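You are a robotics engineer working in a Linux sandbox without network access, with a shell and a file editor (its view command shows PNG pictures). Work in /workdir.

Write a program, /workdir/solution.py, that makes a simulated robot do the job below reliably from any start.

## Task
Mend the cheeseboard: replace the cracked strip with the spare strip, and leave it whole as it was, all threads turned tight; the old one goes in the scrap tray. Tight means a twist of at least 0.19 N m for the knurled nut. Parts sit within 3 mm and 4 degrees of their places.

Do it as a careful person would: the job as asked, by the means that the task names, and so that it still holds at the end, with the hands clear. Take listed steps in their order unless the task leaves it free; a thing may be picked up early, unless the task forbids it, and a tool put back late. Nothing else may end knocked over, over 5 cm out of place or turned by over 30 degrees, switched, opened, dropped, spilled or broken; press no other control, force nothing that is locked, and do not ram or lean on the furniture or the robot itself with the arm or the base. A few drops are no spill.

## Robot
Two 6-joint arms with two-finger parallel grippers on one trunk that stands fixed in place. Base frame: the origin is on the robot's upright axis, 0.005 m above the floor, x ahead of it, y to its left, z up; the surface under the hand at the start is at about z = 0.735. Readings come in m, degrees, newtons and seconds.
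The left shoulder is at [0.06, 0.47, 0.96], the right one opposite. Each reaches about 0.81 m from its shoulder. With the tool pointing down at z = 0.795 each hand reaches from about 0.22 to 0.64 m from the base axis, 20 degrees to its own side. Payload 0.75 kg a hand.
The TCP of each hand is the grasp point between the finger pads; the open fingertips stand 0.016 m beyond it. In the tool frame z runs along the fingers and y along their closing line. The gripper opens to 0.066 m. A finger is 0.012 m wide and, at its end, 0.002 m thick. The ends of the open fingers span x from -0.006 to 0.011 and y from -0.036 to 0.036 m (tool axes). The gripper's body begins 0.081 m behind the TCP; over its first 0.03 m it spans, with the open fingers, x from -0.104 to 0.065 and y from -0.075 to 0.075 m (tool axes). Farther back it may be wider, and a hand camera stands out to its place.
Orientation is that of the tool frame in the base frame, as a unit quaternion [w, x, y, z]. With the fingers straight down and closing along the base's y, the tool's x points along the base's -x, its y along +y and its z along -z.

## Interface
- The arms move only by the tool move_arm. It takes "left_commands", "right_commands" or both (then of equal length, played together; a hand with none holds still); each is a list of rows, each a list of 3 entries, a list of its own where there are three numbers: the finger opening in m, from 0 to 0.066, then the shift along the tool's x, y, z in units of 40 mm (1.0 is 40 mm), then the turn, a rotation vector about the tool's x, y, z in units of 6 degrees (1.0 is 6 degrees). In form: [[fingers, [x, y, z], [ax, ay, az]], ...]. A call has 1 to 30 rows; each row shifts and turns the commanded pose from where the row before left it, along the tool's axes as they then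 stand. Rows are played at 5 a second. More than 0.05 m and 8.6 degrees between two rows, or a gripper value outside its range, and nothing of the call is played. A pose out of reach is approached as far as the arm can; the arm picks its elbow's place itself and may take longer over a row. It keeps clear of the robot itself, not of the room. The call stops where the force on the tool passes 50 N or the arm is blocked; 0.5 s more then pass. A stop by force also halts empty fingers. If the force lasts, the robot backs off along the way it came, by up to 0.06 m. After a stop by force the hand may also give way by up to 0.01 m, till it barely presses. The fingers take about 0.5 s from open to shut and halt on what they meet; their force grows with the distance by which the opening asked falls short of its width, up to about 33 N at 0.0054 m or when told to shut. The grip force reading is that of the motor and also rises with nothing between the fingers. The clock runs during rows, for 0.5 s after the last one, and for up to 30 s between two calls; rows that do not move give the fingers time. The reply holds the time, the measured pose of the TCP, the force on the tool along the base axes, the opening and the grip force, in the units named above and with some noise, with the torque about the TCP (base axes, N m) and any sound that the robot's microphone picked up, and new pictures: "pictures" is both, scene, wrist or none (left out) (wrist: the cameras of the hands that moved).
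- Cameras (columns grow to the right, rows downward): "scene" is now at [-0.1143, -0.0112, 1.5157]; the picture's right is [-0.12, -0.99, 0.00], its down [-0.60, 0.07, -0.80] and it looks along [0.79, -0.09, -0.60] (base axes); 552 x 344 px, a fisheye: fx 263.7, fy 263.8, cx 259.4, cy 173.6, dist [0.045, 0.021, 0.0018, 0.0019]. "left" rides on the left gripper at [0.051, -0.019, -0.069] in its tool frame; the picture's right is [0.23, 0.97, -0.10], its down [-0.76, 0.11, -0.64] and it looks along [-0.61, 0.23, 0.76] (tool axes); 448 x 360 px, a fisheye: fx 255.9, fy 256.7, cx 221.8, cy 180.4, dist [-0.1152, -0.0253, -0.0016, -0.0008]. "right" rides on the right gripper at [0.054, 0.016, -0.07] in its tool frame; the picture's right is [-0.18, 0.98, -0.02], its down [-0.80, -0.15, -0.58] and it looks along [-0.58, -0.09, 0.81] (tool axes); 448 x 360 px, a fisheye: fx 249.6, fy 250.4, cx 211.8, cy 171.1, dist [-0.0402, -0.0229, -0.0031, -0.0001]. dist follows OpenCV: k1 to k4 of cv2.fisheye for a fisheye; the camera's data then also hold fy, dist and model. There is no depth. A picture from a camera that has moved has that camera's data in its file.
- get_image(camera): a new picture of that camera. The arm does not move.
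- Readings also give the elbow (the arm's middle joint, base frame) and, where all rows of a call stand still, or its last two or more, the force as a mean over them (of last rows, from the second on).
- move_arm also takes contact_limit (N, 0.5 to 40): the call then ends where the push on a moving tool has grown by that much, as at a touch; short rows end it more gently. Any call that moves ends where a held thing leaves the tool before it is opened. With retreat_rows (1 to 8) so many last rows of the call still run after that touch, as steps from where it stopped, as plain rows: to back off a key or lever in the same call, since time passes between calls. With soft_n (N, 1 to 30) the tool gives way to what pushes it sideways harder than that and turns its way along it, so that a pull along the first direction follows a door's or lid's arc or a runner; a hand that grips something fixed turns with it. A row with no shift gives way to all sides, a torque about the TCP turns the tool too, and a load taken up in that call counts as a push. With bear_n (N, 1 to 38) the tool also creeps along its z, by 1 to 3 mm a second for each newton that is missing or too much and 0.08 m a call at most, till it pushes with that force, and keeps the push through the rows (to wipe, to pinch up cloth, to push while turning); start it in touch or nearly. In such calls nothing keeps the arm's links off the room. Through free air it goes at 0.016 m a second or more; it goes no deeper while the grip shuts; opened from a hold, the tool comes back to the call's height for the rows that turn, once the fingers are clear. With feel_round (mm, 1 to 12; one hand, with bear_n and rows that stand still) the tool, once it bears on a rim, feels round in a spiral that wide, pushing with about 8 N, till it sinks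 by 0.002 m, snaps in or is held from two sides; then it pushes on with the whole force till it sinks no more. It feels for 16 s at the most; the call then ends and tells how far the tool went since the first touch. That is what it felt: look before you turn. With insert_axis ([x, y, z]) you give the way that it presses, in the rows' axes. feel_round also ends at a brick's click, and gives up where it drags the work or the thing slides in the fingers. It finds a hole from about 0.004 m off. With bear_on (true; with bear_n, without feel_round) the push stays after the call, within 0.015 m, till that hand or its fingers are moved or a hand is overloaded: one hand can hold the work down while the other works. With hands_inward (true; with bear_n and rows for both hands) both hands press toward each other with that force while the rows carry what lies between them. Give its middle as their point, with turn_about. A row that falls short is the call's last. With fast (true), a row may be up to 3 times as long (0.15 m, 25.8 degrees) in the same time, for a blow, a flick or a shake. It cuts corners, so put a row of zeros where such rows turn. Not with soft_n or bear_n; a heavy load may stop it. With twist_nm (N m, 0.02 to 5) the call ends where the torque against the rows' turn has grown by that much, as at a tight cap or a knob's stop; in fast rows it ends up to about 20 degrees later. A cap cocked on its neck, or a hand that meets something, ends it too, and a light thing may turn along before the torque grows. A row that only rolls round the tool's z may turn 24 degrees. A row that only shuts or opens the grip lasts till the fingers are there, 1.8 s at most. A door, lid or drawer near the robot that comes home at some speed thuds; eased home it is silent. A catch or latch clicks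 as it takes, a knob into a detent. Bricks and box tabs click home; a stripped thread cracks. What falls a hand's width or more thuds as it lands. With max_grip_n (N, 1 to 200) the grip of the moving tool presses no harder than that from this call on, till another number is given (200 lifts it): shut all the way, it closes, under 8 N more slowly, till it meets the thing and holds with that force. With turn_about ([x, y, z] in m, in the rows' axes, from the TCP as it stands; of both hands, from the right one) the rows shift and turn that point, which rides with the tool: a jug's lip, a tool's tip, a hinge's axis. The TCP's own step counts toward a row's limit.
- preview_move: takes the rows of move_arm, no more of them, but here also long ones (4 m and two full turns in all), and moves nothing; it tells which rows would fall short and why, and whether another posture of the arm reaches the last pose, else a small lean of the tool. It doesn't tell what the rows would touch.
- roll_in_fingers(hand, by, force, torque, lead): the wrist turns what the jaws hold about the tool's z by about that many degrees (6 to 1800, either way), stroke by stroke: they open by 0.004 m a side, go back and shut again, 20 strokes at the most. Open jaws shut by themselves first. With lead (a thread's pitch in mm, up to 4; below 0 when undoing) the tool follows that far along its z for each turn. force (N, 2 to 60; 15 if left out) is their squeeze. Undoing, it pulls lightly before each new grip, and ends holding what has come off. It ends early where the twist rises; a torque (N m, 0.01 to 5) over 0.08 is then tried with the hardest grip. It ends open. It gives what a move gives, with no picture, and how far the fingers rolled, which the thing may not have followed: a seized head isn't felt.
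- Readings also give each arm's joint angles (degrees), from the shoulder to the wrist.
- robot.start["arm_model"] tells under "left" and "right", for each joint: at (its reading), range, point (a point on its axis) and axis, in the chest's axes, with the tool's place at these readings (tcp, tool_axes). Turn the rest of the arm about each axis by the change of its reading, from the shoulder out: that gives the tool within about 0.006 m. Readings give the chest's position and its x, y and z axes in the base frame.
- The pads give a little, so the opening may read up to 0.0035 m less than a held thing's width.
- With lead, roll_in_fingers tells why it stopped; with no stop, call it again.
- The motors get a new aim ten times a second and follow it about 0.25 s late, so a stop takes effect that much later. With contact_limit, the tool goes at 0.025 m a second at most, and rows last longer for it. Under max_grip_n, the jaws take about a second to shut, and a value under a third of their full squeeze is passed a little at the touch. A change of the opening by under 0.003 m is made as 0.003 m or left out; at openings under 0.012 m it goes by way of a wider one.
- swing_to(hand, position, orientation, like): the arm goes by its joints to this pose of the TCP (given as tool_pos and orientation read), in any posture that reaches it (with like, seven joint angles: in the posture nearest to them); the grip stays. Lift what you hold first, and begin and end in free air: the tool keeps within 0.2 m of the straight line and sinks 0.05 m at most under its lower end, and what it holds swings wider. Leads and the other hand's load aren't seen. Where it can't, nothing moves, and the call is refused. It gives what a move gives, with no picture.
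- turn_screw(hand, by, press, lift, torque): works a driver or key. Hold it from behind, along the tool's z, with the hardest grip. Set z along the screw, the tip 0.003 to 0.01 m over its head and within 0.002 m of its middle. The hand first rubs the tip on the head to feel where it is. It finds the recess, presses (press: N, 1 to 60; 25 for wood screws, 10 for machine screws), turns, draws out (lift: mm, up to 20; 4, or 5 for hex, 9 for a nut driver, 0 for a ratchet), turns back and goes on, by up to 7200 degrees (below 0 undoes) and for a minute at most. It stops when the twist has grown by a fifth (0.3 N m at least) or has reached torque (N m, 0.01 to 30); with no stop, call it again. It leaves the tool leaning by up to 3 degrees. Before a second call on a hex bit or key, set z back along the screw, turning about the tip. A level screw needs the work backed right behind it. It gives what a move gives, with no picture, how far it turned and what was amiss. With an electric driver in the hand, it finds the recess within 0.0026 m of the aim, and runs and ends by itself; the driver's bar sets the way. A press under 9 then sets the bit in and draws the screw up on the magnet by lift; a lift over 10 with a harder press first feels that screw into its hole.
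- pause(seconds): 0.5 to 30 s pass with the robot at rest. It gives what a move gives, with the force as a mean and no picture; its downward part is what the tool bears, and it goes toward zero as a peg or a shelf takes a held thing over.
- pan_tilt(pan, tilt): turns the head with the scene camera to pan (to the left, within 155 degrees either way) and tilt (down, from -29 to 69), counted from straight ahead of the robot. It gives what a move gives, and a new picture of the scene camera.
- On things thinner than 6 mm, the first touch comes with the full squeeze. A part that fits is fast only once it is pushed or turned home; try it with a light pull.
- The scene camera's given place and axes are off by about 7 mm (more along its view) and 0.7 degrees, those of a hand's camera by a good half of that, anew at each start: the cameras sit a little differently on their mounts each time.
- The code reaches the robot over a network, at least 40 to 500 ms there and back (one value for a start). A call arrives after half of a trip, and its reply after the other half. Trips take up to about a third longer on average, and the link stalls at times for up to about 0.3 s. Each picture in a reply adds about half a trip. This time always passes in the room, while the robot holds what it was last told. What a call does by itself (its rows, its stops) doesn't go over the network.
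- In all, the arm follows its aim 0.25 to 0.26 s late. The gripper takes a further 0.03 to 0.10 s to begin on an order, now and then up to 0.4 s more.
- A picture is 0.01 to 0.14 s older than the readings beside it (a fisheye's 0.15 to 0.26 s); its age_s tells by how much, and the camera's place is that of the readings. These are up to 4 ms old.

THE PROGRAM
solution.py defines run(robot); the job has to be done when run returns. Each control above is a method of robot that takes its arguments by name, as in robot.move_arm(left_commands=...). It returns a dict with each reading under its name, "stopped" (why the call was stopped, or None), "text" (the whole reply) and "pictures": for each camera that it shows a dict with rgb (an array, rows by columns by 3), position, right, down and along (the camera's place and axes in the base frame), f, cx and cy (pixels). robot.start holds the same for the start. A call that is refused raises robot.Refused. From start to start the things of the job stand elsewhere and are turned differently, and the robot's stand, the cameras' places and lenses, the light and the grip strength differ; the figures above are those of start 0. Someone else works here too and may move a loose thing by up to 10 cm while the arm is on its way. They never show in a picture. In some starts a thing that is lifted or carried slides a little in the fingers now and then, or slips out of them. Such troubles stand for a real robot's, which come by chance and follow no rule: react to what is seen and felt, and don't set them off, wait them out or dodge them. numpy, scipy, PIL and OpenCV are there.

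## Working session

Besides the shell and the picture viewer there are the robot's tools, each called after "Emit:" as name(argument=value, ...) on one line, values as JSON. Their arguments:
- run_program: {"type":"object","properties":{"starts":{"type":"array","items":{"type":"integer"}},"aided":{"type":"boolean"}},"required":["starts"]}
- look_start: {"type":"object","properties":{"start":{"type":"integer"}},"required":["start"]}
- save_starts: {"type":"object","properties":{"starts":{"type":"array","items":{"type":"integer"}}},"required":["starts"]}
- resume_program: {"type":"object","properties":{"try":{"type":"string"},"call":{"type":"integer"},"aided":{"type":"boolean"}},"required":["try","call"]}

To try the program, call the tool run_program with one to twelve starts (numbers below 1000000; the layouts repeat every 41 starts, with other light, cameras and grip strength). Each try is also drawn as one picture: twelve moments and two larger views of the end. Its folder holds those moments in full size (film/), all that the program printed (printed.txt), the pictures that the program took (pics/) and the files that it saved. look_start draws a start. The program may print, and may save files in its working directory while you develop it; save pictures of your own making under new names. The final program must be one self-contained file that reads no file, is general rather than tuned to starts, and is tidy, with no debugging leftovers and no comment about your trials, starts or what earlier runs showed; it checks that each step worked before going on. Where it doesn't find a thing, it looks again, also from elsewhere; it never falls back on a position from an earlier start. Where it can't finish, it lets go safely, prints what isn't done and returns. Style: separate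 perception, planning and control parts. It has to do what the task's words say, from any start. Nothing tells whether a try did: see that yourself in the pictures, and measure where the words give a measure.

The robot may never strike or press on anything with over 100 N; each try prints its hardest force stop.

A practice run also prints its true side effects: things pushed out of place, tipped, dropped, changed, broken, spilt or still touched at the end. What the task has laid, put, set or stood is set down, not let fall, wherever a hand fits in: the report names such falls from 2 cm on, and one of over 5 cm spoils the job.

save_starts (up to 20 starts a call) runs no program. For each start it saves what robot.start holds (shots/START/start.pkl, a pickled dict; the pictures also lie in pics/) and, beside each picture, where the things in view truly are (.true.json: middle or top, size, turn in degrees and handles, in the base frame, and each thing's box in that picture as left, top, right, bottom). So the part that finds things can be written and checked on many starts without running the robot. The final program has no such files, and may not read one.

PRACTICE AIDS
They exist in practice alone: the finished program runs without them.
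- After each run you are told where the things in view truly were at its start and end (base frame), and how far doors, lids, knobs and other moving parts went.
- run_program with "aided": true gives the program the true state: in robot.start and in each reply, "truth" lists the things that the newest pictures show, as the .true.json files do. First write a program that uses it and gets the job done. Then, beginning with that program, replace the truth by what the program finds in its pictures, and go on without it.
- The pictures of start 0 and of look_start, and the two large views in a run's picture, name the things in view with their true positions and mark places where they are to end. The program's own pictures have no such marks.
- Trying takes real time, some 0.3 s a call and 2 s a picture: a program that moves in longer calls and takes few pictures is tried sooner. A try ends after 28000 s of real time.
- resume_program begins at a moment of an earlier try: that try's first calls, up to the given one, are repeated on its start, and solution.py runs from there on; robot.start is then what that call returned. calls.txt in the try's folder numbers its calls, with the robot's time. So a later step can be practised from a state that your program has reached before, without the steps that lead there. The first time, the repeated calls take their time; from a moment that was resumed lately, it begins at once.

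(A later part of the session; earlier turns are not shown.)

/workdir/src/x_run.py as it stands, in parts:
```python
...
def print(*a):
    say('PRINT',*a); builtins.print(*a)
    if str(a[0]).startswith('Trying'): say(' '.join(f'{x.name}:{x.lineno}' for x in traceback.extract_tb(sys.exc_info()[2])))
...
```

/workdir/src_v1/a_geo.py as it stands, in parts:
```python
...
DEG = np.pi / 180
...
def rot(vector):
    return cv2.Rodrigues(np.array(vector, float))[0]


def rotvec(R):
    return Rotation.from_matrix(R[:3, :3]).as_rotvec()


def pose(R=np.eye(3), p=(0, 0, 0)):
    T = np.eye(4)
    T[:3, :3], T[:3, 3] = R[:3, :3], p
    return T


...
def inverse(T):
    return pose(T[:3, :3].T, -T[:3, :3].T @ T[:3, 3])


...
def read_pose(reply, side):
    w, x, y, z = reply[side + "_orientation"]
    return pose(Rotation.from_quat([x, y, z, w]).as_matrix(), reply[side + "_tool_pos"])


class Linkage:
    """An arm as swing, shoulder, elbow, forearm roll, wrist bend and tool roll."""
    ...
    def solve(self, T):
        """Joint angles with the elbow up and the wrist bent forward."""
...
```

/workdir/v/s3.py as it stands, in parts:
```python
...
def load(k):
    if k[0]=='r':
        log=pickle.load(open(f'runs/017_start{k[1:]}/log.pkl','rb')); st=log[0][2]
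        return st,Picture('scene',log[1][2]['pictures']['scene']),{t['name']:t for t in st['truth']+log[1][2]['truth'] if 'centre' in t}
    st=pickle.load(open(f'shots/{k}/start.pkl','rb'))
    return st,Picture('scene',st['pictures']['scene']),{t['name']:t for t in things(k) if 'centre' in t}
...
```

```bash
cd /workdir; sed -n 1,45p runs/023_start41/out.txt | cut -c1-200; cat lg.py; grep -h " pull " runs/023_*/out.txt | cut -c1-130 | head -120
```

```text
=== step 0 survey cradle call 0 t 0.00
   find scene tray True moved [ 359.88 -195.65   -4.45] yaw -96 face 0 support 0.86 scale 0.903
   find scene cradle True moved [497.04  76.72   3.32] yaw -89 face 0 support 0.49 scale 0.919
   find scene spare True moved [546.8  370.63  37.28] yaw -87 face 0 support 0.50 scale 0.914
   find right tray True moved [ 1.13 -3.2  -5.38] yaw -98 face 0 support 0.87 scale 0.934
   find left cradle True moved [ 8.93 -0.05  0.4 ] yaw -91 face 0 support 0.69 scale 0.935
   find left spare True moved [8.28 0.09 5.87] yaw -90 face 0 support 0.59 scale 0.934
   find left mat True moved [-76.44   0.37   0.25] yaw -90 face 0 support 0.48 scale 0.932
15 t 75 lookr 0.3s ('cradle',) tray:0.81 cradle:0.73 
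18 t 84 lookl 0.2s ('cradle',) tray:0.74 cradle:0.72 spare:0.64 mat:0.47 
20 t 87 lookl 0.1s ('cradle',) tray:0.83 cradle:0.77 mat:0.41 
=== step 1 set_aside near nut call 20 t 86.80
23 t 99 lookl 0.3s ('cradle',) tray:0.80 cradle:0.74 spare:0.64 mat:0.49 
27 t 104 lookl 0.2s  tray:0.79 cradle:0.74 spare:0.68 mat:0.55 
35 t 125 lookl 0.1s  tray:0.79 cradle:0.72 spare:0.66 mat:0.57 
43 t 146 lookl 0.2s  tray:0.81 cradle:0.71 spare:0.66 mat:0.55 
50 t 165 lookl 0.2s  tray:0.79 cradle:0.70 spare:0.65 mat:0.56 
56 t 182 lookl 0.2s  tray:0.80 cradle:0.72 spare:0.67 mat:0.59 
61 t 196 lookl 0.2s  tray:0.79 cradle:0.72 spare:0.66 mat:0.58 
66 t 210 lookl 0.2s  tray:0.79 cradle:0.72 spare:0.66 mat:0.57 
70 pull 8.00 rise 6.09 seen 16.49 hand 10.02 | F [-3.3, 1.9, -4.1] [-0.17, -0.18, 0.0] w 22.30
73 t 226 lookl 0.6s  spare:0.61 mat:0.59 near n:0.62 | hold [ 0.11  0.06 -7.29 -0.02 -0.08 41.65]
      truth near nut d[ 1.  1. -2.] tilt1 yaw56.0
81 t 238 lookl 0.1s  mat:0.60 near n:0.73 
=== step 2 set_aside far nut call 81 t 237.70
84 t 253 lookl 0.3s ('cradle',) tray:0.77 cradle:0.78 
88 t 259 lookl 0.1s  tray:0.78 cradle:0.69 
94 t 273 lookl 0.1s  tray:0.76 cradle:0.66 
101 t 290 lookl 0.1s  tray:0.78 cradle:0.66 
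108 t 306 lookl 0.1s  tray:0.75 cradle:0.67 
116 t 324 lookl 0.1s  tray:0.78 cradle:0.65 
123 t 341 lookl 0.1s  tray:0.74 cradle:0.65 
130 t 357 lookl 0.1s  tray:0.73 cradle:0.63 
137 t 373 lookl 0.1s  tray:0.78 cradle:0.68 
144 t 388 lookl 0.1s  tray:0.72 cradle:0.64 
152 t 407 lookl 0.1s  tray:0.76 cradle:0.66 
161 t 427 lookl 0.1s  tray:0.77 cradle:0.63 
169 t 445 lookl 0.1s  tray:0.78 cradle:0.63 
175 t 459 lookl 0.1s  tray:0.71 cradle:0.65 
183 t 478 lookl 0.1s  tray:0.77 cradle:0.64 
191 t 496 lookl 0.1s  tray:0.75 cradle:0.65 
200 t 516 lookl 0.1s  tray:0.77 cradle:0.64 
209 t 536 lookl 0.1s  tray:0.78 cradle:0.64 
217 t 554 lookl 0.1s  tray:0.77 cradle:0.63 
226 t 575 lookl 0.1s  tray:0.77 cradle:0.64 
import sys,pickle,numpy as np
sys.path.insert(0,'src')
from a_geo import *
np.set_printoptions(precision=1,suppress=True,linewidth=220)
d,a,b=sys.argv[1],int(sys.argv[2]),int(sys.argv[3]); names=sys.argv[4:]
log=pickle.load(open(f'runs/{d}/log.pkl','rb'))
import re
base=int(re.search(r'call (\d+)',open(f'runs/{d}/out.txt').readline()).group(1))
for n in range(a,min(b+1,base+len(log))):
    f,k,r=log[n-base]; s='right' if 'right_commands' in k else 'left'; T=read_pose(r,s)
    rows=k.get(s+'_commands',[])
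    print(n,s[0],len(rows),T[:3,3]*1000,'tilt %.1f'%(np.degrees(np.arccos(-T[2,2]))),'F',r[s+'_wrist_force'],r[s+'_ft_torque'],'w',round(r[s+'_grip_width']*1000,1),*[(t['centre'],t['yaw'],t['tilt']) for t in r.get('truth',[]) if any(x in t['name'] for x in names) and 'centre' in t and r.get('pictures')])
70 pull 8.00 rise 6.09 seen 16.49 hand 10.02 | F [-3.3, 1.9, -4.1] [-0.17, -0.18, 0.0] w 22.30
242 pull 8.00 rise 6.09 seen 6.10 hand 0.70 | F [-3.4, 6.9, -4.1] [-0.26, -0.13, -0.09] w 22.60
244 pull 14.00 rise 6.09 seen 6.02 hand 0.79 | F [-10.2, 12.4, -6.3] [-0.22, 0.08, -0.02] w 22.60
271 pull 8.00 rise 6.09 seen 7.39 hand 1.80 | F [2.6, -2.4, -0.5] [-0.08, -0.17, -0.14] w 22.60
273 pull 14.00 rise 6.09 seen 8.97 hand 3.62 | F [-7.4, 11.5, -2.9] [-0.16, -0.11, -0.12] w 22.60
61 pull 8.00 rise 6.92 seen 7.74 hand 6.01 | F [-2.0, 1.4, -12.5] [-0.07, -0.34, -0.03] w 26.20
69 pull 8.00 rise 6.92 seen 15.32 hand 7.70 | F [-0.5, -0.7, -4.1] [-0.1, -0.21, 0.03] w 26.20
174 pull 8.00 rise 6.91 seen 6.67 hand 0.21 | F [-6.2, 14.4, -3.8] [-0.48, -0.14, -0.06] w 26.20
176 pull 14.00 rise 6.91 seen 6.69 hand 12.80 | F [-2.8, 9.0, -11.4] [-0.24, -0.2, -0.07] w 26.20
189 pull 8.00 rise 6.93 seen 13.39 hand 5.72 | F [-2.5, 4.4, -1.0] [-0.06, 0.03, -0.05] w 26.20
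61 pull 8.00 rise 6.74 seen 15.28 hand 8.71 | F [0.0, 0.3, -4.6] [-0.12, -0.19, 0.0] w 25.60
161 pull 8.00 rise 6.73 seen 12.82 hand 6.58 | F [-7.2, 12.3, -4.8] [-0.16, -0.1, -0.07] w 25.30
371 pull 8.00 rise 5.84 seen 6.12 hand 7.81 | F [-3.6, 0.9, -13.6] [-0.05, -0.17, 0.03] w 25.60
448 pull 8.00 rise 5.98 seen 6.42 hand 0.21 | F [-11.0, 9.2, -8.0] [-0.27, -0.17, 0.06] w 25.30
450 pull 14.00 rise 5.98 seen 6.91 hand 1.40 | F [-12.2, 11.7, -11.2] [-0.26, -0.28, 0.06] w 25.30
65 pull 8.00 rise 6.91 seen 7.32 hand 4.59 | F [-3.6, 1.8, -14.1] [0.06, -0.37, -0.02] w 26.20
73 pull 8.00 rise 6.91 seen 16.69 hand 8.89 | F [3.7, -2.9, -2.1] [0.1, 0.06, 0.01] w 26.20
239 pull 8.00 rise 6.92 seen 6.85 hand 0.09 | F [-7.1, 13.3, -0.9] [-0.31, -0.26, -0.06] w 26.20
241 pull 14.00 rise 6.92 seen 6.90 hand 0.17 | F [-8.1, 13.9, -4.0] [-0.39, -0.14, -0.07] w 26.20
264 pull 8.00 rise 6.92 seen 7.79 hand 0.01 | F [4.8, -6.2, 6.6] [0.14, 0.09, 0.1] w 26.20
266 pull 14.00 rise 6.92 seen 9.82 hand 2.20 | F [-1.5, 2.3, -2.2] [0.03, -0.07, -0.03] w 26.20
288 pull 8.00 rise 6.92 seen 7.85 hand 0.01 | F [-4.3, 6.8, -0.1] [-0.14, -0.13, -0.07] w 26.20
290 pull 14.00 rise 6.92 seen 17.12 hand 9.25 | F [-7.2, 11.0, -3.8] [-0.11, -0.14, -0.07] w 26.20
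511 pull 8.00 rise 6.24 seen 6.80 hand 6.40 | F [-2.9, 0.3, -13.2] [0.09, -0.35, 0.02] w 25.90
603 pull 8.00 rise 7.41 seen 7.18 hand 3.27 | F [10.0, -10.6, -3.8] [-0.29, -0.12, -0.02] w 25.90
62 pull 8.00 rise 6.79 seen 13.60 hand 7.39 | F [-1.1, 0.7, -5.2] [-0.1, -0.2, 0.0] w 25.50
115 pull 8.00 rise 6.81 seen 13.40 hand 7.01 | F [-8.7, 11.2, -4.9] [-0.15, -0.2, 0.01] w 25.80
310 pull 8.00 rise 6.89 seen 7.35 hand 3.09 | F [-2.6, 0.1, -13.8] [0.02, -0.35, -0.01] w 25.50
389 pull 8.00 rise 7.47 seen 7.10 hand 0.48 | F [-9.0, 9.7, -8.3] [-0.32, -0.12, 0.01] w 25.80
391 pull 14.00 rise 7.47 seen 7.73 hand 10.37 | F [-6.2, 9.4, -13.4] [-0.25, 0.12, -0.03] w 25.80
62 pull 8.00 rise 6.25 seen 12.96 hand 6.12 | F [-1.6, 0.4, -4.4] [-0.16, -0.08, -0.04] w 23.50
178 pull 8.00 rise 6.26 seen 11.42 hand 6.61 | F [-7.1, 15.9, -4.7] [-0.1, -0.08, -0.06] w 23.90
180 pull 14.00 rise 6.26 seen 17.65 hand 12.63 | F [-7.4, 15.8, -5.1] [-0.09, -0.15, -0.07] w 23.90
383 pull 8.00 rise 4.86 seen 4.85 hand 2.47 | F [-2.2, 1.8, -13.0] [-0.06, -0.27, -0.04] w 23.80
454 pull 8.00 rise 5.24 seen 5.29 hand 0.15 | F [-7.5, 3.6, -3.9] [-0.31, -0.22, 0.06] w 24.00
456 pull 14.00 rise 5.24 seen 5.70 hand 2.99 | F [-12.1, 12.7, -9.6] [-0.29, -0.38, 0.07] w 24.10
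63 pull 8.00 rise 6.30 seen 11.44 hand 5.68 | F [0.5, 0.1, -4.0] [-0.1, -0.15, 0.0] w 23.40
65 pull 14.00 rise 6.30 seen 17.23 hand 11.39 | F [0.2, -0.9, -3.3] [-0.2, -0.08, 0.05] w 23.40
145 pull 8.00 rise 6.02 seen 16.68 hand 6.97 | F [-7.9, 13.2, -4.7] [-0.17, -0.04, -0.02] w 23.80
350 pull 8.00 rise 6.00 seen 6.15 hand 2.75 | F [-0.5, -0.6, -11.6] [-0.19, -0.19, -0.05] w 23.80
424 pull 8.00 rise 4.89 seen 6.62 hand 0.07 | F [-5.5, 2.0, -3.6] [-0.2, -0.24, 0.05] w 23.40
426 pull 14.00 rise 4.89 seen 7.01 hand 4.96 | F [-9.3, 13.9, -10.7] [-0.45, -0.07, 0.07] w 23.40
61 pull 8.00 rise 6.57 seen 12.21 hand 5.50 | F [-0.2, 0.9, -4.8] [-0.06, -0.18, -0.04] w 24.10
114 pull 8.00 rise 6.55 seen 11.68 hand 5.04 | F [-0.7, 0.8, -5.0] [-0.07, -0.18, -0.02] w 24.60
116 pull 14.00 rise 6.55 seen 18.13 hand 11.64 | F [-0.5, 1.3, -4.3] [-0.16, -0.05, -0.03] w 24.60
312 pull 8.00 rise 6.47 seen 7.14 hand 2.84 | F [-2.1, -0.6, -12.8] [-0.03, -0.15, -0.01] w 24.10
397 pull 8.00 rise 5.62 seen 6.56 hand 3.41 | F [-3.0, 3.3, -10.6] [-0.14, -0.08, -0.02] w 24.60
61 pull 8.00 rise 6.92 seen 7.31 hand 3.22 | F [1.5, -0.1, -11.7] [-0.05, -0.34, -0.01] w 25.80
69 pull 8.00 rise 6.92 seen 15.20 hand 7.11 | F [-0.5, 0.0, -4.5] [-0.14, -0.06, 0.01] w 25.80
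125 pull 8.00 rise 6.90 seen 7.72 hand 2.23 | F [-1.4, 4.0, -11.7] [-0.17, -0.2, 0.0] w 25.80
134 pull 8.00 rise 6.90 seen 15.57 hand 7.33 | F [-0.5, 1.5, -4.9] [-0.14, -0.1, 0.01] w 25.80
62 pull 8.00 rise 6.41 seen 14.17 hand 7.82 | F [1.0, 0.2, -5.1] [-0.15, -0.17, -0.04] w 24.00
178 pull 8.00 rise 6.34 seen 12.90 hand 5.05 | F [-6.6, 11.3, -3.4] [-0.15, -0.13, -0.06] w 24.00
410 pull 8.00 rise 5.72 seen 6.16 hand 3.51 | F [-4.5, 1.1, -12.2] [0.01, -0.23, -0.04] w 24.30
492 pull 8.00 rise 7.38 seen 7.91 hand 1.47 | F [-11.9, 6.8, -6.9] [-0.33, -0.27, 0.09] w 24.00
494 pull 14.00 rise 7.38 seen 7.83 hand 2.74 | F [-11.2, 9.4, -8.2] [-0.27, -0.33, 0.11] w 24.00
61 pull 8.00 rise 6.07 seen 14.95 hand 8.38 | F [0.9, -0.3, -4.3] [-0.15, -0.12, -0.03] w 23.00
167 pull 8.00 rise 5.68 seen 8.12 hand 2.90 | F [-5.9, 11.6, -2.9] [-0.15, -0.14, -0.12] w 22.70
169 pull 14.00 rise 5.68 seen 21.65 hand 15.95 | F [1.9, -4.3, -2.1] [-0.04, -0.02, 0.01] w 22.70
62 pull 8.00 rise 6.58 seen 13.45 hand 7.13 | F [0.8, -1.4, -4.1] [-0.12, -0.17, -0.04] w 25.10
141 pull 8.00 rise 6.54 seen 12.71 hand 6.72 | F [-7.6, 12.6, -4.8] [-0.19, -0.08, -0.06] w 25.10
```

```bash
cd /workdir; awk '/=== step 5/{f=1} f' runs/023_start9/out.txt | cut -c1-220 | head -24; echo ......; awk '/=== step 7/{f=1} f' runs/023_start76/out.txt | cut -c1-220 | grep -v "^  File\|^    [a-z~]" | head -70
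```

```text
=== step 5 scrap cracked call 191 t 537.30
193 t 544 lookl 0.2s ('cradle',) cradle:0.55 spare:0.57 mat:0.48 maple:0.61 handle:0.37 far nu:0.23 
195 t 550 lookl 0.1s  cradle:0.60 spare:0.54 maple:0.65 far nu:0.22 
   STOP 199 stopped in row 11 (left hand): the held thing left the tool; the commanded pose is now the measured one
   TEXT 199 ['stopped in row 11 (left hand): the held thing left the tool; the commanded pose is now the measured one']
PRINT Trying again, as the cracked slipped out.
attempt:1764 scrap:1692 take_off:1668 pull_off:1416 expect:1305 check_grip:1302
   find left cracked True moved [-37.63 -16.68 -24.44] yaw -88 face 1 support 0.54 scale 1.010
PRINT Trying again, as there is no room for the cracked.
attempt:1764 scrap:1692 take_off:1670 pick_up:1353 plan_grip:1164 roomiest:1113
PRINT Trying again, as there is no room for the cracked.
attempt:1764 scrap:1692 take_off:1670 pick_up:1353 plan_grip:1164 roomiest:1113
PRINT Trying again, as there is no room for the cracked.
attempt:1764 scrap:1692 take_off:1670 pick_up:1353 plan_grip:1164 roomiest:1113
PRINT Trying again, as there is no room for the cracked.
attempt:1764 scrap:1692 take_off:1670 pick_up:1353 plan_grip:1164 roomiest:1113
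Traceback (most recent call last):
  File "solution.py", line 1764, in attempt
    return step(name)
  File "solution.py", line 1692, in scrap
    self.take_off(name)
    ~~~~~~~~~~~~~^^^^^^
  File "solution.py", line 1670, in take_off
    left.pick_up(name, free_grips(self.world, "left", name, self.world.face(name)))
......
=== step 7 fit_strip maple call 266 t 683.50
268 t 690 lookl 0.1s ('maple',) mat:0.57 maple:0.91 handle:0.86 near n:0.83 far nu:0.69 
270 t 692 lookl 0.2s ('maple',) maple:0.89 handle:0.84 near n:0.76 far nu:0.69 
272 t 696 lookl 0.2s  maple:0.83 handle:0.84 near n:0.64 far nu:0.59 
275 t 700 lookl 0.3s  maple:0.79 handle:0.85 far nu:0.68 | hold [  4.97   0.04 -12.3    0.04 -11.78   0.02]
      truth maple d[-1.  1. -1.] tilt0 yaw-88.0
277 t 708 lookl 0.4s ('cradle',) cradle:0.48 maple:0.74 handle:0.53 | hold [  4.92   0.02 -12.1    0.02 -12.01  -0.01]
      truth maple d[-1.  2. -1.] tilt1 yaw-88.0
280 t 713 lookl 0.5s  cradle:0.80 maple:0.73 handle:0.63 | hold [  5.19   0.   -11.74  -0.03 -12.12  -0.04]
      truth maple d[-1.  2. -2.] tilt1 yaw-89.0
280 aim [ 0.2   0.49  1.08 -0.2   0.48  0.61] | F [1.3, -1.5, 2.0] [0.16, 0.09, 0.01] w 23.00
282 t 716 lookl 0.4s  cradle:0.79 maple:0.73 handle:0.63 | hold [  5.02  -0.   -11.73  -0.05 -12.21  -0.07]
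      truth maple d[-1.  2. -2.] tilt1 yaw-88.0
282 depths [6.3  7.01] | F [0.8, -1.6, 1.8] [0.17, 0.08, -0.02] w 23.00
284 t 722 lookl 0.5s  cradle:0.78 maple:0.71 handle:0.59 near n:0.05 far nu:0.17 | hold [  4.54  -0.01 -12.55  -0.08 -11.84  -0.03]
      truth maple d[-0.  1. -1.] tilt0 yaw-88.0
284 down [0.97 1.07 5.53] | F [0.5, -0.7, 1.9] [0.12, 0.12, -0.04] w 23.00
290 t 732 lookl 0.2s  cradle:0.61 mat:0.41 handle:0.67 near n:0.42 far nu:0.29 
=== step 8 fit_strip handle call 290 t 731.70
292 t 738 lookl 0.2s ('handle',) mat:0.57 handle:0.74 
294 t 741 lookl 0.1s ('handle',) handle:0.74 
   TEXT 295 ["left hand out of reach, approached as far as the arm can: row 6 (row 6: the arm would meet the robot's body; short by 0.003 m and 0.0 degrees)"]
   TEXT 297 ["left hand out of reach, approached as far as the arm can: row 6 (row 6: the arm would meet the robot's body; short by 0.003 m and 0.0 degrees)"]
300 t 754 lookl 0.1s  handle:0.74 far nu:0.89 
303 t 757 lookl 0.8s  handle:0.78 | hold [  4.28  -0.06  -4.54  -0.31 -11.56  -0.27]
      truth handle d[-2. -1. -1.] tilt1 yaw-88.0
305 t 764 lookl 0.7s ('cradle',) handle:0.81 | hold [  4.28  -0.06  -4.54  -0.31 -11.56  -0.27]
      truth spare d[-3.  1. -1.] tilt2 yaw-88.0 maple d[-5.  1. -1.] tilt2 yaw-88.0 handle d[-1.  0.  0.] tilt4 yaw-93.0
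PRINT Trying again, as the cradle is not seen in its place.
attempt:1764 fit_strip:1724 enter_rods:1434 approach:1322 look:1295 g:1869 take_in:1839 take_in:952
   find left cradle True moved [-0.13 -0.15 -0.  ] yaw -88 face 0 support 0.67 scale 1.061
311 t 782 lookl 0.5s  handle:0.80 | hold [  4.66  -0.06  -4.25  -0.33 -11.83  -0.2 ]
      truth handle d[-2.  0. -1.] tilt1 yaw-89.0
   TEXT 313 ["left hand out of reach, approached as far as the arm can: row 2 (row 2: the arm would meet the robot's body; short by 0.004 m and 0.0 degrees)"]
318 t 794 lookl 0.1s  mat:0.54 handle:0.78 far nu:0.85 
320 t 796 lookl 0.1s ('handle',) mat:0.58 handle:0.77 far nu:0.88 
322 t 799 lookl 0.1s ('handle',) handle:0.77 
   TEXT 323 ["left hand out of reach, approached as far as the arm can: row 2 (row 2: the arm would meet the robot's body; short by 0.004 m and 0.0 degrees)"]
   TEXT 324 ["left hand out of reach, approached as far as the arm can: row 1 (row 1: the arm would meet the robot's body; short by 0.014 m and 2.0 degrees)"]
   TEXT 325 ["left hand out of reach, approached as far as the arm can: row 1 (row 1: the arm would meet the robot's body; short by 0.014 m and 3.0 degrees)"]
   TEXT 326 ["left hand out of reach, approached as far as the arm can: row 1 (row 1: the arm would meet the robot's body; short by 0.014 m and 4.0 degrees)"]
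   TEXT 327 ["left hand out of reach, approached as far as the arm can: row 1 (row 1: the arm would meet the robot's body; short by 0.015 m and 4.0 degrees)"]
328 t 806 lookl 0.1s  handle:0.78 
PRINT Trying again, as the fingers did not shut on the handle.
attempt:1764 fit_strip:1723 fetch:1718 pick_up:1360 shut_on:1337
335 t 814 lookl 0.2s ('handle',) mat:0.65 handle:0.83 near n:0.86 far nu:0.85 
337 t 816 lookl 0.1s ('handle',) mat:0.62 handle:0.77 far nu:0.85 
   TEXT 338 ["left hand out of reach, approached as far as the arm can: row 7 (row 7: the arm would meet the robot's body; short by 0.009 m and 2.0 degrees)"]
   TEXT 339 ["left hand out of reach, approached as far as the arm can: row 1 (row 1: the arm would meet the robot's body; short by 0.019 m and 1.0 degrees)"]
   TEXT 340 ["left hand out of reach, approached as far as the arm can: row 1 (row 1: the arm would meet the robot's body; short by 0.019 m and 0.0 degrees)"]
   TEXT 341 ["left hand out of reach, approached as far as the arm can: row 1 (row 1: the arm would meet the robot's body; short by 0.018 m and 0.0 degrees)"]
   TEXT 342 ["left hand out of reach, approached as far as the arm can: row 1 (row 1: the arm would meet the robot's body; short by 0.019 m and 1.0 degrees)"]
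343 t 824 lookl 0.1s  handle:0.82 far nu:0.85 
PRINT Trying again, as the fingers did not shut on the handle.
attempt:1764 fit_strip:1723 fetch:1718 pick_up:1360 shut_on:1337
349 t 831 lookl 0.1s ('handle',) cradle:0.59 mat:0.67 handle:0.81 far nu:0.72 
351 t 834 lookl 0.2s ('handle',) cradle:0.55 handle:0.74 near n:0.71 
   TEXT 352 ['left hand out of reach, approached as far as the arm can: row 11 (row 11: joint 5 at its end (1 is at the shoulder); short by 0.014 m and 5.0 degrees)']
   TEXT 353 ['left hand out of reach, approached as far as the arm can: row 1 (row 1: joint 5 at its end (1 is at the shoulder); short by 0.007 m and 1.0 degrees)']
358 t 853 lookl 0.1s  handle:0.91 
PRINT Trying again, as the fingers did not shut on the handle.
attempt:1764 fit_strip:1723 fetch:1718 pick_up:1360 shut_on:1337
364 t 862 lookl 0.2s ('handle',) handle:0.79 near n:0.80 far nu:0.71 
   TEXT 365 ['left hand out of reach, approached as far as the arm can: row 16 (row 16: the arm is stretched; short by 0.012 m and 2.0 degrees)']
366 t 867 lookl 0.0s ('handle',)  
PRINT Trying again, as the left arm cannot follow a path.
attempt:1764 fit_strip:1723 fetch:1718 pick_up:1357 move:1260 plan_line:1063
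Traceback (most recent call last):
<run_path>.Trouble: the left hand has no clear way
```

```bash
cd /workdir; grep -h -o "TEXT [0-9]* .*" runs/02[0-3]_*/out.txt | sed 's/TEXT [0-9]* //; s/row [0-9]*/row N/g; s/short by.*//' | cut -c1-150| sort | uniq -c | sort -rn | head -20; grep -l "robot's body" runs/*/out.txt; python3 lg.py 023_start76 294 305; python3 lg.py 023_start76 312 314
```

```text
     32 ['stopped in row N (left hand): the torque grew by the amount asked; the commanded pose is now the measured one']
     16 ["left hand out of reach, approached as far as the arm can: row N (row N: the arm would meet the robot's body; 
      4 ["stopped in row N (left hand): the force on the tool changed by as much as was asked; the commanded pose now lies on the row's line, as far along as 
      3 ['stopped in row N (left hand): the held thing left the tool; the commanded pose is now the measured one']
      3 ['left hand out of reach, approached as far as the arm can: row N (row N: the arm is stretched; 
      2 ['left hand out of reach, approached as far as the arm can: row N (row N: joint 5 at its end (1 is at the shoulder); 
      1 ['heard: thud']
runs/023_start51/out.txt
runs/023_start76/out.txt
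runs/023_start9/out.txt
294 l 1 [243.9 420.1 829.6] tilt 10.4 F [1.3, 0.6, 4.3] [0.0, 0.18, -0.05] w 40.0
295 l 8 [244.  420.2 799.8] tilt 11.0 F [0.9, 0.7, 2.9] [-0.03, 0.15, -0.06] w 40.0
296 l 8 [243.9 420.6 796.4] tilt 10.8 F [1.5, -0.7, 4.1] [-0.03, 0.15, -0.05] w 40.0
297 l 8 [242.  419.7 800.8] tilt 11.0 F [0.3, -0.9, 2.8] [0.0, 0.12, -0.07] w 40.0
298 l 8 [244.6 420.7 800. ] tilt 10.4 F [1.0, 0.3, 3.2] [-0.02, 0.16, -0.04] w 40.0
299 l 8 [243.5 419.9 799.6] tilt 10.7 F [0.9, -1.1, 4.1] [-0.04, 0.17, -0.06] w 40.0
300 l 1 [243.5 419.9 799.6] tilt 10.7 F [1.3, -1.2, 4.0] [-0.01, 0.14, -0.03] w 40.0
301 l 1 [243.3 419.9 799.4] tilt 10.7 F [2.8, 0.8, 9.0] [0.02, 0.33, -0.04] w 22.7
302 l 4 [245.2 416.5 813.8] tilt 11.5 F [-0.3, -0.6, -6.5] [0.02, -0.17, 0.03] w 22.7
303 l 1 [245.3 416.5 813.9] tilt 11.5 F [-1.2, -0.4, -7.0] [0.06, -0.17, 0.04] w 22.7
304 l 21 [329.  100.1 993.3] tilt 12.8 F [-6.8, 6.4, -4.2] [-0.07, -0.16, 0.08] w 22.7
305 l 1 [329.1 100.1 993.3] tilt 12.8 F [-6.2, 7.1, -3.3] [-0.07, -0.13, 0.06] w 22.7
312 l 11 [239.8 402.8 814.6] tilt 9.6 F [1.1, -0.3, 2.8] [0.07, 0.14, -0.05] w 22.7
313 l 4 [238.1 403.  813.7] tilt 9.7 F [1.8, -0.9, 2.8] [0.02, 0.15, -0.08] w 22.7
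314 l 1 [238.6 403.4 813.5] tilt 9.6 F [2.2, -0.4, 3.7] [-0.02, 0.15, -0.05] w 22.7
```

```bash
cd /workdir; awk '/=== step 6/{f=1} f' runs/023_start51/out.txt | cut -c1-220 | grep -v "^  File\|^    [a-z~]" | head -50; echo .....; tail -32 runs/023_start78/out.txt | cut -c1-200 | grep -v "^    [a-z~]" | head -24
```

```text
=== step 6 fit_strip spare call 278 t 695.00
281 t 704 lookl 0.1s ('spare',) spare:0.71 mat:0.71 maple:0.77 handle:0.83 near n:0.80 
283 t 706 lookl 0.2s ('spare',) spare:0.76 handle:0.80 near n:0.74 
288 t 716 lookl 0.1s  spare:0.78 near n:0.67 
291 t 720 lookl 0.3s  spare:0.82 handle:0.90 | hold [  4.64  -0.07 -16.58   0.07 -11.56   0.02]
      truth spare d[-0. -0. -1.] tilt0 yaw-90.0
   TEXT 292 ['left hand out of reach, approached as far as the arm can: row 15 (row 15: the arm is stretched; short by 0.026 m and 1.0 degrees)']
293 t 725 lookl 0.5s ('cradle',) tray:0.70 cradle:0.66 spare:0.84 mat:0.53 near n:0.39 far nu:0.38 | hold [  4.89  -0.06 -16.43  -0.02 -11.38   0.03]
      truth spare d[-2. -0. -1.] tilt1 yaw-89.0
PRINT Trying again, as the left arm cannot follow a path.
attempt:1764 fit_strip:1724 enter_rods:1436 move:1260 plan_line:1063
PRINT Trying again, as the left arm cannot follow a path.
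attempt:1761 back_off:1605 lift:1317 move:1260 plan_line:1063
PRINT Trying again, as the left arm cannot follow a path.
attempt:1761 back_off:1605 lift:1317 move:1260 plan_line:1063
PRINT Trying again, as the left arm cannot follow a path.
attempt:1761 back_off:1605 lift:1317 move:1260 plan_line:1063
PRINT Trying again, as the left arm cannot follow a path.
attempt:1761 back_off:1605 lift:1317 move:1260 plan_line:1063
Traceback (most recent call last):
<run_path>.Trouble: the left arm cannot follow a path

The above exception was the direct cause of the following exception:

Traceback (most recent call last):
<run_path>.Trouble: the left arm cannot follow a path

PRINT step 6 <run_path>.Trouble: the left arm cannot follow a path
.....
  File "solution.py", line 1764, in attempt
  File "solution.py", line 1674, in set_aside
  File "solution.py", line 1661, in park
  File "solution.py", line 1384, in set_down
  File "solution.py", line 1321, in approach
  File "solution.py", line 1310, in travel
                           ~~~~~~~~^^^^^^^^^^^^^^^^^^^^^^^^^^^^^^^^^^^^^^^^
  File "solution.py", line 1090, in plan_way
<run_path>.Trouble: the left hand has no clear way

The above exception was the direct cause of the following exception:

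Traceback (most recent call last):
  File "solution.py", line 1892, in run
    J.attempt(f,*a)
  File "solution.py", line 1767, in attempt
<run_path>.Trouble: the left hand has no clear way

PRINT step 2 <run_path>.Trouble: the left hand has no clear way
```

```bash
cd /workdir; grep -n "TEXT" runs/023_start51/out.txt runs/023_start9/out.txt| cut -c1-200; python3 lg.py 023_start51 291 294; tail -48 runs/023_start78/out.txt | head -14 | cut -c1-200;  python3 lg.py 023_start78 165 175; python3 - <<'E'
import pickle
log=pickle.load(open('/workdir/runs/023_start51/log.pkl','rb'))
print(log[292][2]['text'])
print(log[0][2]['arm_model']['left'])
log=pickle.load(open('/workdir/runs/023_start76/log.pkl','rb'))
print(log[295][2]['text'])
E
```

```text
runs/023_start51/out.txt:69:   TEXT 233 ["left hand out of reach, approached as far as the arm can: row 5 (row 5: the arm would meet the robot's body; short by 0.006 m and 0.0 degrees)"]
runs/023_start51/out.txt:70:   TEXT 234 ["left hand out of reach, approached as far as the arm can: row 3 (row 3: the arm would meet the robot's body; short by 0.004 m and 0.0 degrees)"]
runs/023_start51/out.txt:94:   TEXT 292 ['left hand out of reach, approached as far as the arm can: row 15 (row 15: the arm is stretched; short by 0.026 m and 1.0 degrees)']
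runs/023_start9/out.txt:42:   TEXT 147 ["left hand out of reach, approached as far as the arm can: row 1 (row 1: the arm would meet the robot's body; short by 0.003 m and 0.0 degrees)"]
runs/023_start9/out.txt:64:   TEXT 199 ['stopped in row 11 (left hand): the held thing left the tool; the commanded pose is now the measured one']
291 l 1 [465.  369.7 805.1] tilt 12.5 F [0.6, -0.2, -4.4] [0.02, -0.15, 0.04] w 23.2
292 l 23 [ 499.6   79.2 1000.8] tilt 13.4 F [-3.6, 2.6, -1.0] [-0.06, -0.18, 0.02] w 23.2
293 l 1 [ 499.7   79.2 1000.9] tilt 13.4 F [-2.8, 2.5, -0.9] [-0.07, -0.2, 0.06] w 23.2
153 t 426 lookl 0.1s  cradle:0.69 
158 t 438 lookl 0.1s  cradle:0.68 
163 t 451 lookl 0.1s  cradle:0.69 
167 pull 8.00 rise 5.68 seen 8.12 hand 2.90 | F [-5.9, 11.6, -2.9] [-0.15, -0.14, -0.12] w 22.70
169 pull 14.00 rise 5.68 seen 21.65 hand 15.95 | F [1.9, -4.3, -2.1] [-0.04, -0.02, 0.01] w 22.70
PRINT Trying again, as the left hand has no clear way.
attempt:1764 set_aside:1674 park:1661 set_down:1384 approach:1321 travel:1310 plan_way:1090
PRINT Trying again, as the left hand has no clear way.
attempt:1764 set_aside:1674 park:1661 set_down:1384 approach:1321 travel:1310 plan_way:1090
PRINT Trying again, as the left hand has no clear way.
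attempt:1764 set_aside:1674 park:1661 set_down:1384 approach:1321 travel:1310 plan_way:1090
PRINT Trying again, as the left hand has no clear way.
attempt:1764 set_aside:1674 park:1661 set_down:1384 approach:1321 travel:1310 plan_way:1090
PRINT Trying again, as the left hand has no clear way.
165 l 19 [446.5  -5.2 955.2] tilt 38.9 F [-6.5, 13.3, -0.2] [-0.15, -0.03, -0.16] w 22.7
166 l 3 [445.5  -5.5 958. ] tilt 38.4 F [-5.5, 11.4, -2.9] [-0.13, -0.11, -0.1] w 22.7
167 l 1 [445.5  -5.5 958.1] tilt 38.4 F [-5.9, 11.6, -2.9] [-0.15, -0.14, -0.12] w 22.7
168 l 4 [444.9  -7.8 970.9] tilt 38.8 F [1.5, -2.8, -3.3] [-0.03, -0.05, -0.04] w 22.7
169 l 1 [444.9  -7.7 970.9] tilt 38.8 F [1.9, -4.3, -2.1] [-0.04, -0.02, 0.01] w 22.7
170 l 3 [444.2  -7.9 977.1] tilt 38.4 F [-5.2, 10.8, -1.6] [-0.12, -0.16, -0.09] w 22.7
171 r 1 [ 280.  -304.  1115.6] tilt 0.2 F [3.3, 2.9, 2.6] [0.13, -0.1, 0.01] w 65.9
172 r 1 [ 280.  -304.  1115.6] tilt 0.2 F [3.3, 3.5, 1.9] [0.11, -0.08, 0.01] w 65.9
173 r 1 [ 280.  -304.  1115.6] tilt 0.2 F [3.8, 3.4, 2.7] [0.1, -0.07, 0.01] w 65.9
174 r 1 [ 280.  -304.  1115.6] tilt 0.2 F [3.9, 3.5, 2.8] [0.14, -0.06, -0.03] w 65.9
175 r 1 [ 280.  -304.  1115.6] tilt 0.2 F [3.9, 3.9, 2.5] [0.06, -0.11, -0.02] w 65.9
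clock: 724.2
left_tool_pos: [0.4996, 0.0792, 1.0008]
left_orientation: [0.083, 0.714, -0.691, 0.082]
left_wrist_force: [-3.6, 2.6, -1.0]
left_ft_torque: [-0.06, -0.18, 0.02]
left_grip_width: 0.0232
left_grip_force: 33.4
left_joint angles: [38.1, 54.6, 0.0, 14.0, 10.7, 102.7, 133.1]
left_elbow: [0.2801, 0.2979, 1.085]
left hand out of reach, approached as far as the arm can: row 15 (row 15: the arm is stretched; short by 0.026 m and 1.0 degrees)
right_tool_pos: [0.2898, -0.3083, 1.1149]
right_orientation: [0.03, 0.402, 0.915, 0.002]
right_wrist_force: [-0.1, 0.3, -3.8]
right_ft_torque: [0.15, -0.15, 0.04]
right_grip_width: 0.0399
right_grip_force: 0.1
right_joint angles: [37.2, -15.3, 0.0, 95.8, -2.9, 97.5, 84.1]
right_elbow: [0.0429, -0.483, 1.2648]
left joints allow a turn about the tool's z of: [310.0, -40.0]
chest position: [0.0001, -0.0, 0.96]
chest axes: [[1.0, 0.0, 0.0], [0.0, 1.0, 0.0], [0.0, 0.0, 1.0]]
head pan, tilt: [10.1, 50.0]
{'at': [49.59, 3.56, 0.01, 78.96, -0.02, 98.17, 49.47], 'range': [[-175.0, 175.0], [-104.0, 70.0], [0.0, 0.0], [2.0, 178.0], [-175.0, 175.0], [-105.0, 126.0], [-175.0, 175.0]], 'point': [[0.06, 0.47, -0.0481], [0.06, 0.47, 0.0], [0.06, 0.47, 0.0], [0.1106, 0.4106, 0.2957], [0.2392, 0.2596, 0.3217], [0.3034, 0.1841, 0.3347], [0.3026, 0.185, 0.23]], 'axis': [[0.0, 0.0, -1.0], [0.7615, 0.6482, 0.0], [0.0, 0.0, 0.0], [0.7615, 0.6482, 0.0], [-0.6427, 0.755, -0.1301], [0.7614, 0.6483, 0.0004], [0.0075, -0.0094, 0.9999]], 'slides': [False, False, False, False, False, False, False], 'tcp': [0.302, 0.1859, 0.135], 'tool_axes': [[-1.0, 0.0012, 0.0068], [0.0013, 1.0, 0.0094], [-0.0067, 0.0094, -0.9999]]}
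clock: 743.5
left_tool_pos: [0.244, 0.4202, 0.7998]
left_orientation: [-0.069, -0.689, 0.718, -0.066]
left_wrist_force: [0.9, 0.7, 2.9]
left_ft_torque: [-0.03, 0.15, -0.06]
left_grip_width: 0.04
left_grip_force: 0.1
left_joint angles: [3.6, -2.3, 0.0, 154.8, 23.1, 29.2, 70.9]
left_elbow: [0.107, 0.4671, 1.2621]
left hand out of reach, approached as far as the arm can: row 6 (row 6: the arm would meet the robot's body; short by 0.003 m and 0.0 degrees)
right_tool_pos: [0.2817, -0.3107, 1.113]
right_orientation: [-0.008, 0.387, 0.922, -0.009]
right_wrist_force: [1.4, 1.3, -4.4]
right_ft_torque: [0.13, -0.12, 0.01]
right_grip_width: 0.0398
right_grip_force: 0.0
right_joint angles: [35.5, -14.7, 0.0, 95.6, 0.3, 100.5, 81.0]
right_elbow: [0.045, -0.481, 1.265]
left joints allow a turn about the tool's z of: [0.0, 0.0]
chest position: [0.0001, -0.0, 0.9601]
chest axes: [[1.0, 0.0, 0.0], [0.0, 1.0, 0.0], [0.0, 0.0, 1.0]]
head pan, tilt: [10.0, 49.9]
```

```bash
cd /workdir; grep -l "preview_move\|swing_to" runs/*/calls.txt src*/*.py *.py 2>/dev/null | head; grep -h "commanded pose now lies" runs/02*/out.txt | head -1; grep -n "commanded pose now lies" runs/02*/out.txt | grep STOP | cut -c1-60; python3 - <<'E'
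import pickle,sys,numpy as np
sys.path.insert(0,'/workdir/src')
from a_geo import *
np.set_printoptions(precision=1,suppress=True,linewidth=200)
def trace(d,a,b):
    log=pickle.load(open(f'/workdir/runs/{d}/log.pkl','rb'))
    C=read_pose(log[0][2],'left'); L=Linkage(log[0][2],'left')
    for n,(f,k,r) in enumerate(log):
        if 'left_commands' not in k: continue
        for g,s,w in k['left_commands']: C=C@pose(rot(np.array(w)*6*DEG),np.array(s)*.04)
        T=read_pose(r,'left')
        if r['stopped']: C=T
        if a<=n<=b and len(k['left_commands'])>1: print(n,'cmd-meas',(C-T)[:3,3]*1000,'rot',rotvec(C@inverse(T))/DEG,'q',L.solve(T)/DEG,'dq',(L.solve(C)-L.solve(T))/DEG,'OUT' if 'out of reach' in r['text'] else '')
trace('023_start51',225,293)
E
```

```text
dev.py
lagfit.py
   STOP 471 stopped in row 6 (left hand): the force on the tool changed by as much as was asked; the commanded pose now lies on the row's line, as far along as the tool got
runs/023_start54/out.txt:180:   STOP 471 stopped in row 6 (l
runs/023_start54/out.txt:185:   STOP 474 stopped in row 4 (l
runs/023_start54/out.txt:190:   STOP 477 stopped in row 5 (l
runs/023_start60/out.txt:126:   STOP 314 stopped in row 3 (l
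225 cmd-meas [ -4.3  -1.1 -11.2] rot [ 0.4  0.6 -0.1] q [ -46.8   40.6   67.6   -9.6   63.3 -133.6] dq [-0.4  0.8  0.9 -0.2 -1.  -0.1] 
227 cmd-meas [ -2.1  -0.1 -10.5] rot [0.1 0.6 0.2] q [ -46.8   40.7   67.6   -9.5   63.5 -133.8] dq [-0.1  0.7  0.8 -0.5 -1.1  0.1] 
229 cmd-meas [-2.  -0.2 15.8] rot [-1.7 -1.4  0.5] q [ -46.6   37.7   53.3   -8.9   80.7 -136.3] dq [-0.2 -2.1  0.6 -0.1 -0.8 -0.5] 
231 cmd-meas [-5.9  1.5 -7.5] rot [0.8 0.6 0.5] q [ -1.5  -2.3 142.6 -21.2  41.6 -75.8] dq [-0.4  0.8  1.3  0.4 -1.9 -0.8] 
233 cmd-meas [ -7.8   1.9 -37.1] rot [1.2 0.7 0.3] q [ -2.6   2.4 144.1 -22.7  35.2 -74.4] dq [ -0.8   9.8   2.5  -7.  -11.    7.6] OUT
234 cmd-meas [-13.2   9.3 -67.8] rot [ 3.9  1.1 -0.2] q [ -1.8   2.4 144.4 -23.1  35.5 -73.7] dq [ -1.5  19.2   3.4 -16.1 -20.6  17.7] OUT
238 cmd-meas [ -7.6   1.4 -65.1] rot [ 3.8  0.5 -0.1] q [  0.9 -13.7 133.6 -21.3  61.2 -79.1] dq [ -3.6   9.3   7.6  -0.1 -17.1   1.5] 
240 cmd-meas [ -7.4  -5.7 -94.1] rot [ 3.3  1.1 -0.3] q [ -45.5   42.    38.2  -14.7   88.4 -133.8] dq [ -1.6   1.8  14.3   1.2 -12.9   2. ] 
242 cmd-meas [-13.4   2.6 -95.7] rot [ 3.4  1.2 -0.3] q [ -46.6   37.2   76.   -11.6   58.  -130.1] dq [ -1.6   9.    4.6   0.4 -10.4   0.3] 
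244 cmd-meas [-12.6   3.5 -96.7] rot [ 3.5  1.4 -0.1] q [ -46.7   40.8   72.3  -10.7   58.2 -131.8] dq [-1.4  9.3  3.8  0.6 -9.7 -0. ] 
245 cmd-meas [-13.4   4.7 -97.6] rot [ 3.8  1.4 -0.4] q [ -46.7   42.3   70.3  -10.6   58.8 -132.7] dq [-1.4  9.2  3.8  0.8 -9.5  0.1] 
246 cmd-meas [-13.6   4.9 -97.4] rot [ 3.3  1.4 -0.1] q [ -46.9   42.9   69.3  -10.    59.7 -132.8] dq [ -1.3   8.9   4.3   0.5 -10.    0.1] 
248 cmd-meas [ -9.2  -5.8 -86.8] rot [ 2.5  0.5 -0.1] q [ -46.7   43.7   42.4   -9.3   86.4 -137.4] dq [ -1.7   2.6  11.8   1.3 -12.4   0.2] 
250 cmd-meas [-17.1   5.4 -97. ] rot [ 3.2  1.4 -0.3] q [ -60.1   37.4   84.5  -10.    44.3 -144.7] dq [-1.7 10.9  2.5 -1.3 -9.9  0.8] 
252 cmd-meas [-17.7   8.7 -95.2] rot [ 3.4  1.5 -0.3] q [ -60.3   43.2   87.2  -12.3   35.8 -142.7] dq [-1.6 12.1 -0.1 -2.  -8.4  1.6] 
253 cmd-meas [-18.1  10.  -95.5] rot [ 3.4  1.5 -0.3] q [ -60.2   43.8   88.5  -12.3   33.9 -142.5] dq [-1.6 12.4 -0.3 -2.1 -8.4  1.7] 
258 cmd-meas [-12.8   0.1 -75.1] rot [ 1.2  0.4 -0.6] q [ -60.4   38.4   85.1  -10.2   42.3 -145.3] dq [-1.5  8.5  2.2 -1.5 -9.4  1.5] 
260 cmd-meas [ -8.6  -9.7 -70.7] rot [ 2.8 -0.3 -0.5] q [-34.5   7.6  69.5  -4.2 103.4 -79.4] dq [ -3.6  -0.7  14.3   2.4 -12.3  -2.3] 
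280 cmd-meas [ -9.8   4.2 -77.6] rot [3.8 0.9 0.1] q [-10.   25.9  97.  -15.3  58.3 -92.6] dq [ -1.5   8.3   4.8   2.1 -12.1  -0.6] 
282 cmd-meas [-10.2   6.8 -77.7] rot [ 3.8  0.8 -0.1] q [ -9.3  32.   97.6 -15.8  50.8 -89.6] dq [ -1.1   9.4   3.    2.2 -11.4  -0.4] 
284 cmd-meas [-16.5   9.8 -81.1] rot [ 3.8  1.6 -0.5] q [ -9.   37.1  97.7 -16.6  45.3 -88.1] dq [ -0.8  10.5   2.1   2.1 -10.7   0. ] 
285 cmd-meas [-15.4  10.1 -80.4] rot [ 3.7  1.2 -0.3] q [ -8.7  38.7  95.8 -16.5  46.2 -87.8] dq [ -0.6  10.2   2.1   1.9 -10.9   0. ] 
286 cmd-meas [-14.9  10.1 -80.7] rot [ 3.5  1.3 -0.1] q [ -8.6  38.8  95.4 -16.3  46.1 -87.8] dq [ -0.5  10.2   2.    1.7 -10.9   0.1] 
287 cmd-meas [-14.7  10.  -80. ] rot [ 3.7  1.3 -0.3] q [ -8.4  38.9  95.4 -16.8  45.8 -87.6] dq [ -0.6  10.2   1.8   2.  -10.5   0. ] 
290 cmd-meas [ -5.4   6.6 -60.6] rot [ 3.4 -1.2 -0.4] q [ -8.1  38.1  93.9 -16.5  48.2 -88.2] dq [ -0.9   6.9   2.6   2.1 -10.6  -0.1] 
292 cmd-meas [-106.1  -29.8  -59.9] rot [ 2.4 -2.5 -1.2] q [ -38.1   66.     2.4  -10.7  102.9 -133.2] dq [-11.5 -23.5  54.5   5.  -32.1  -5.5] OUT
```

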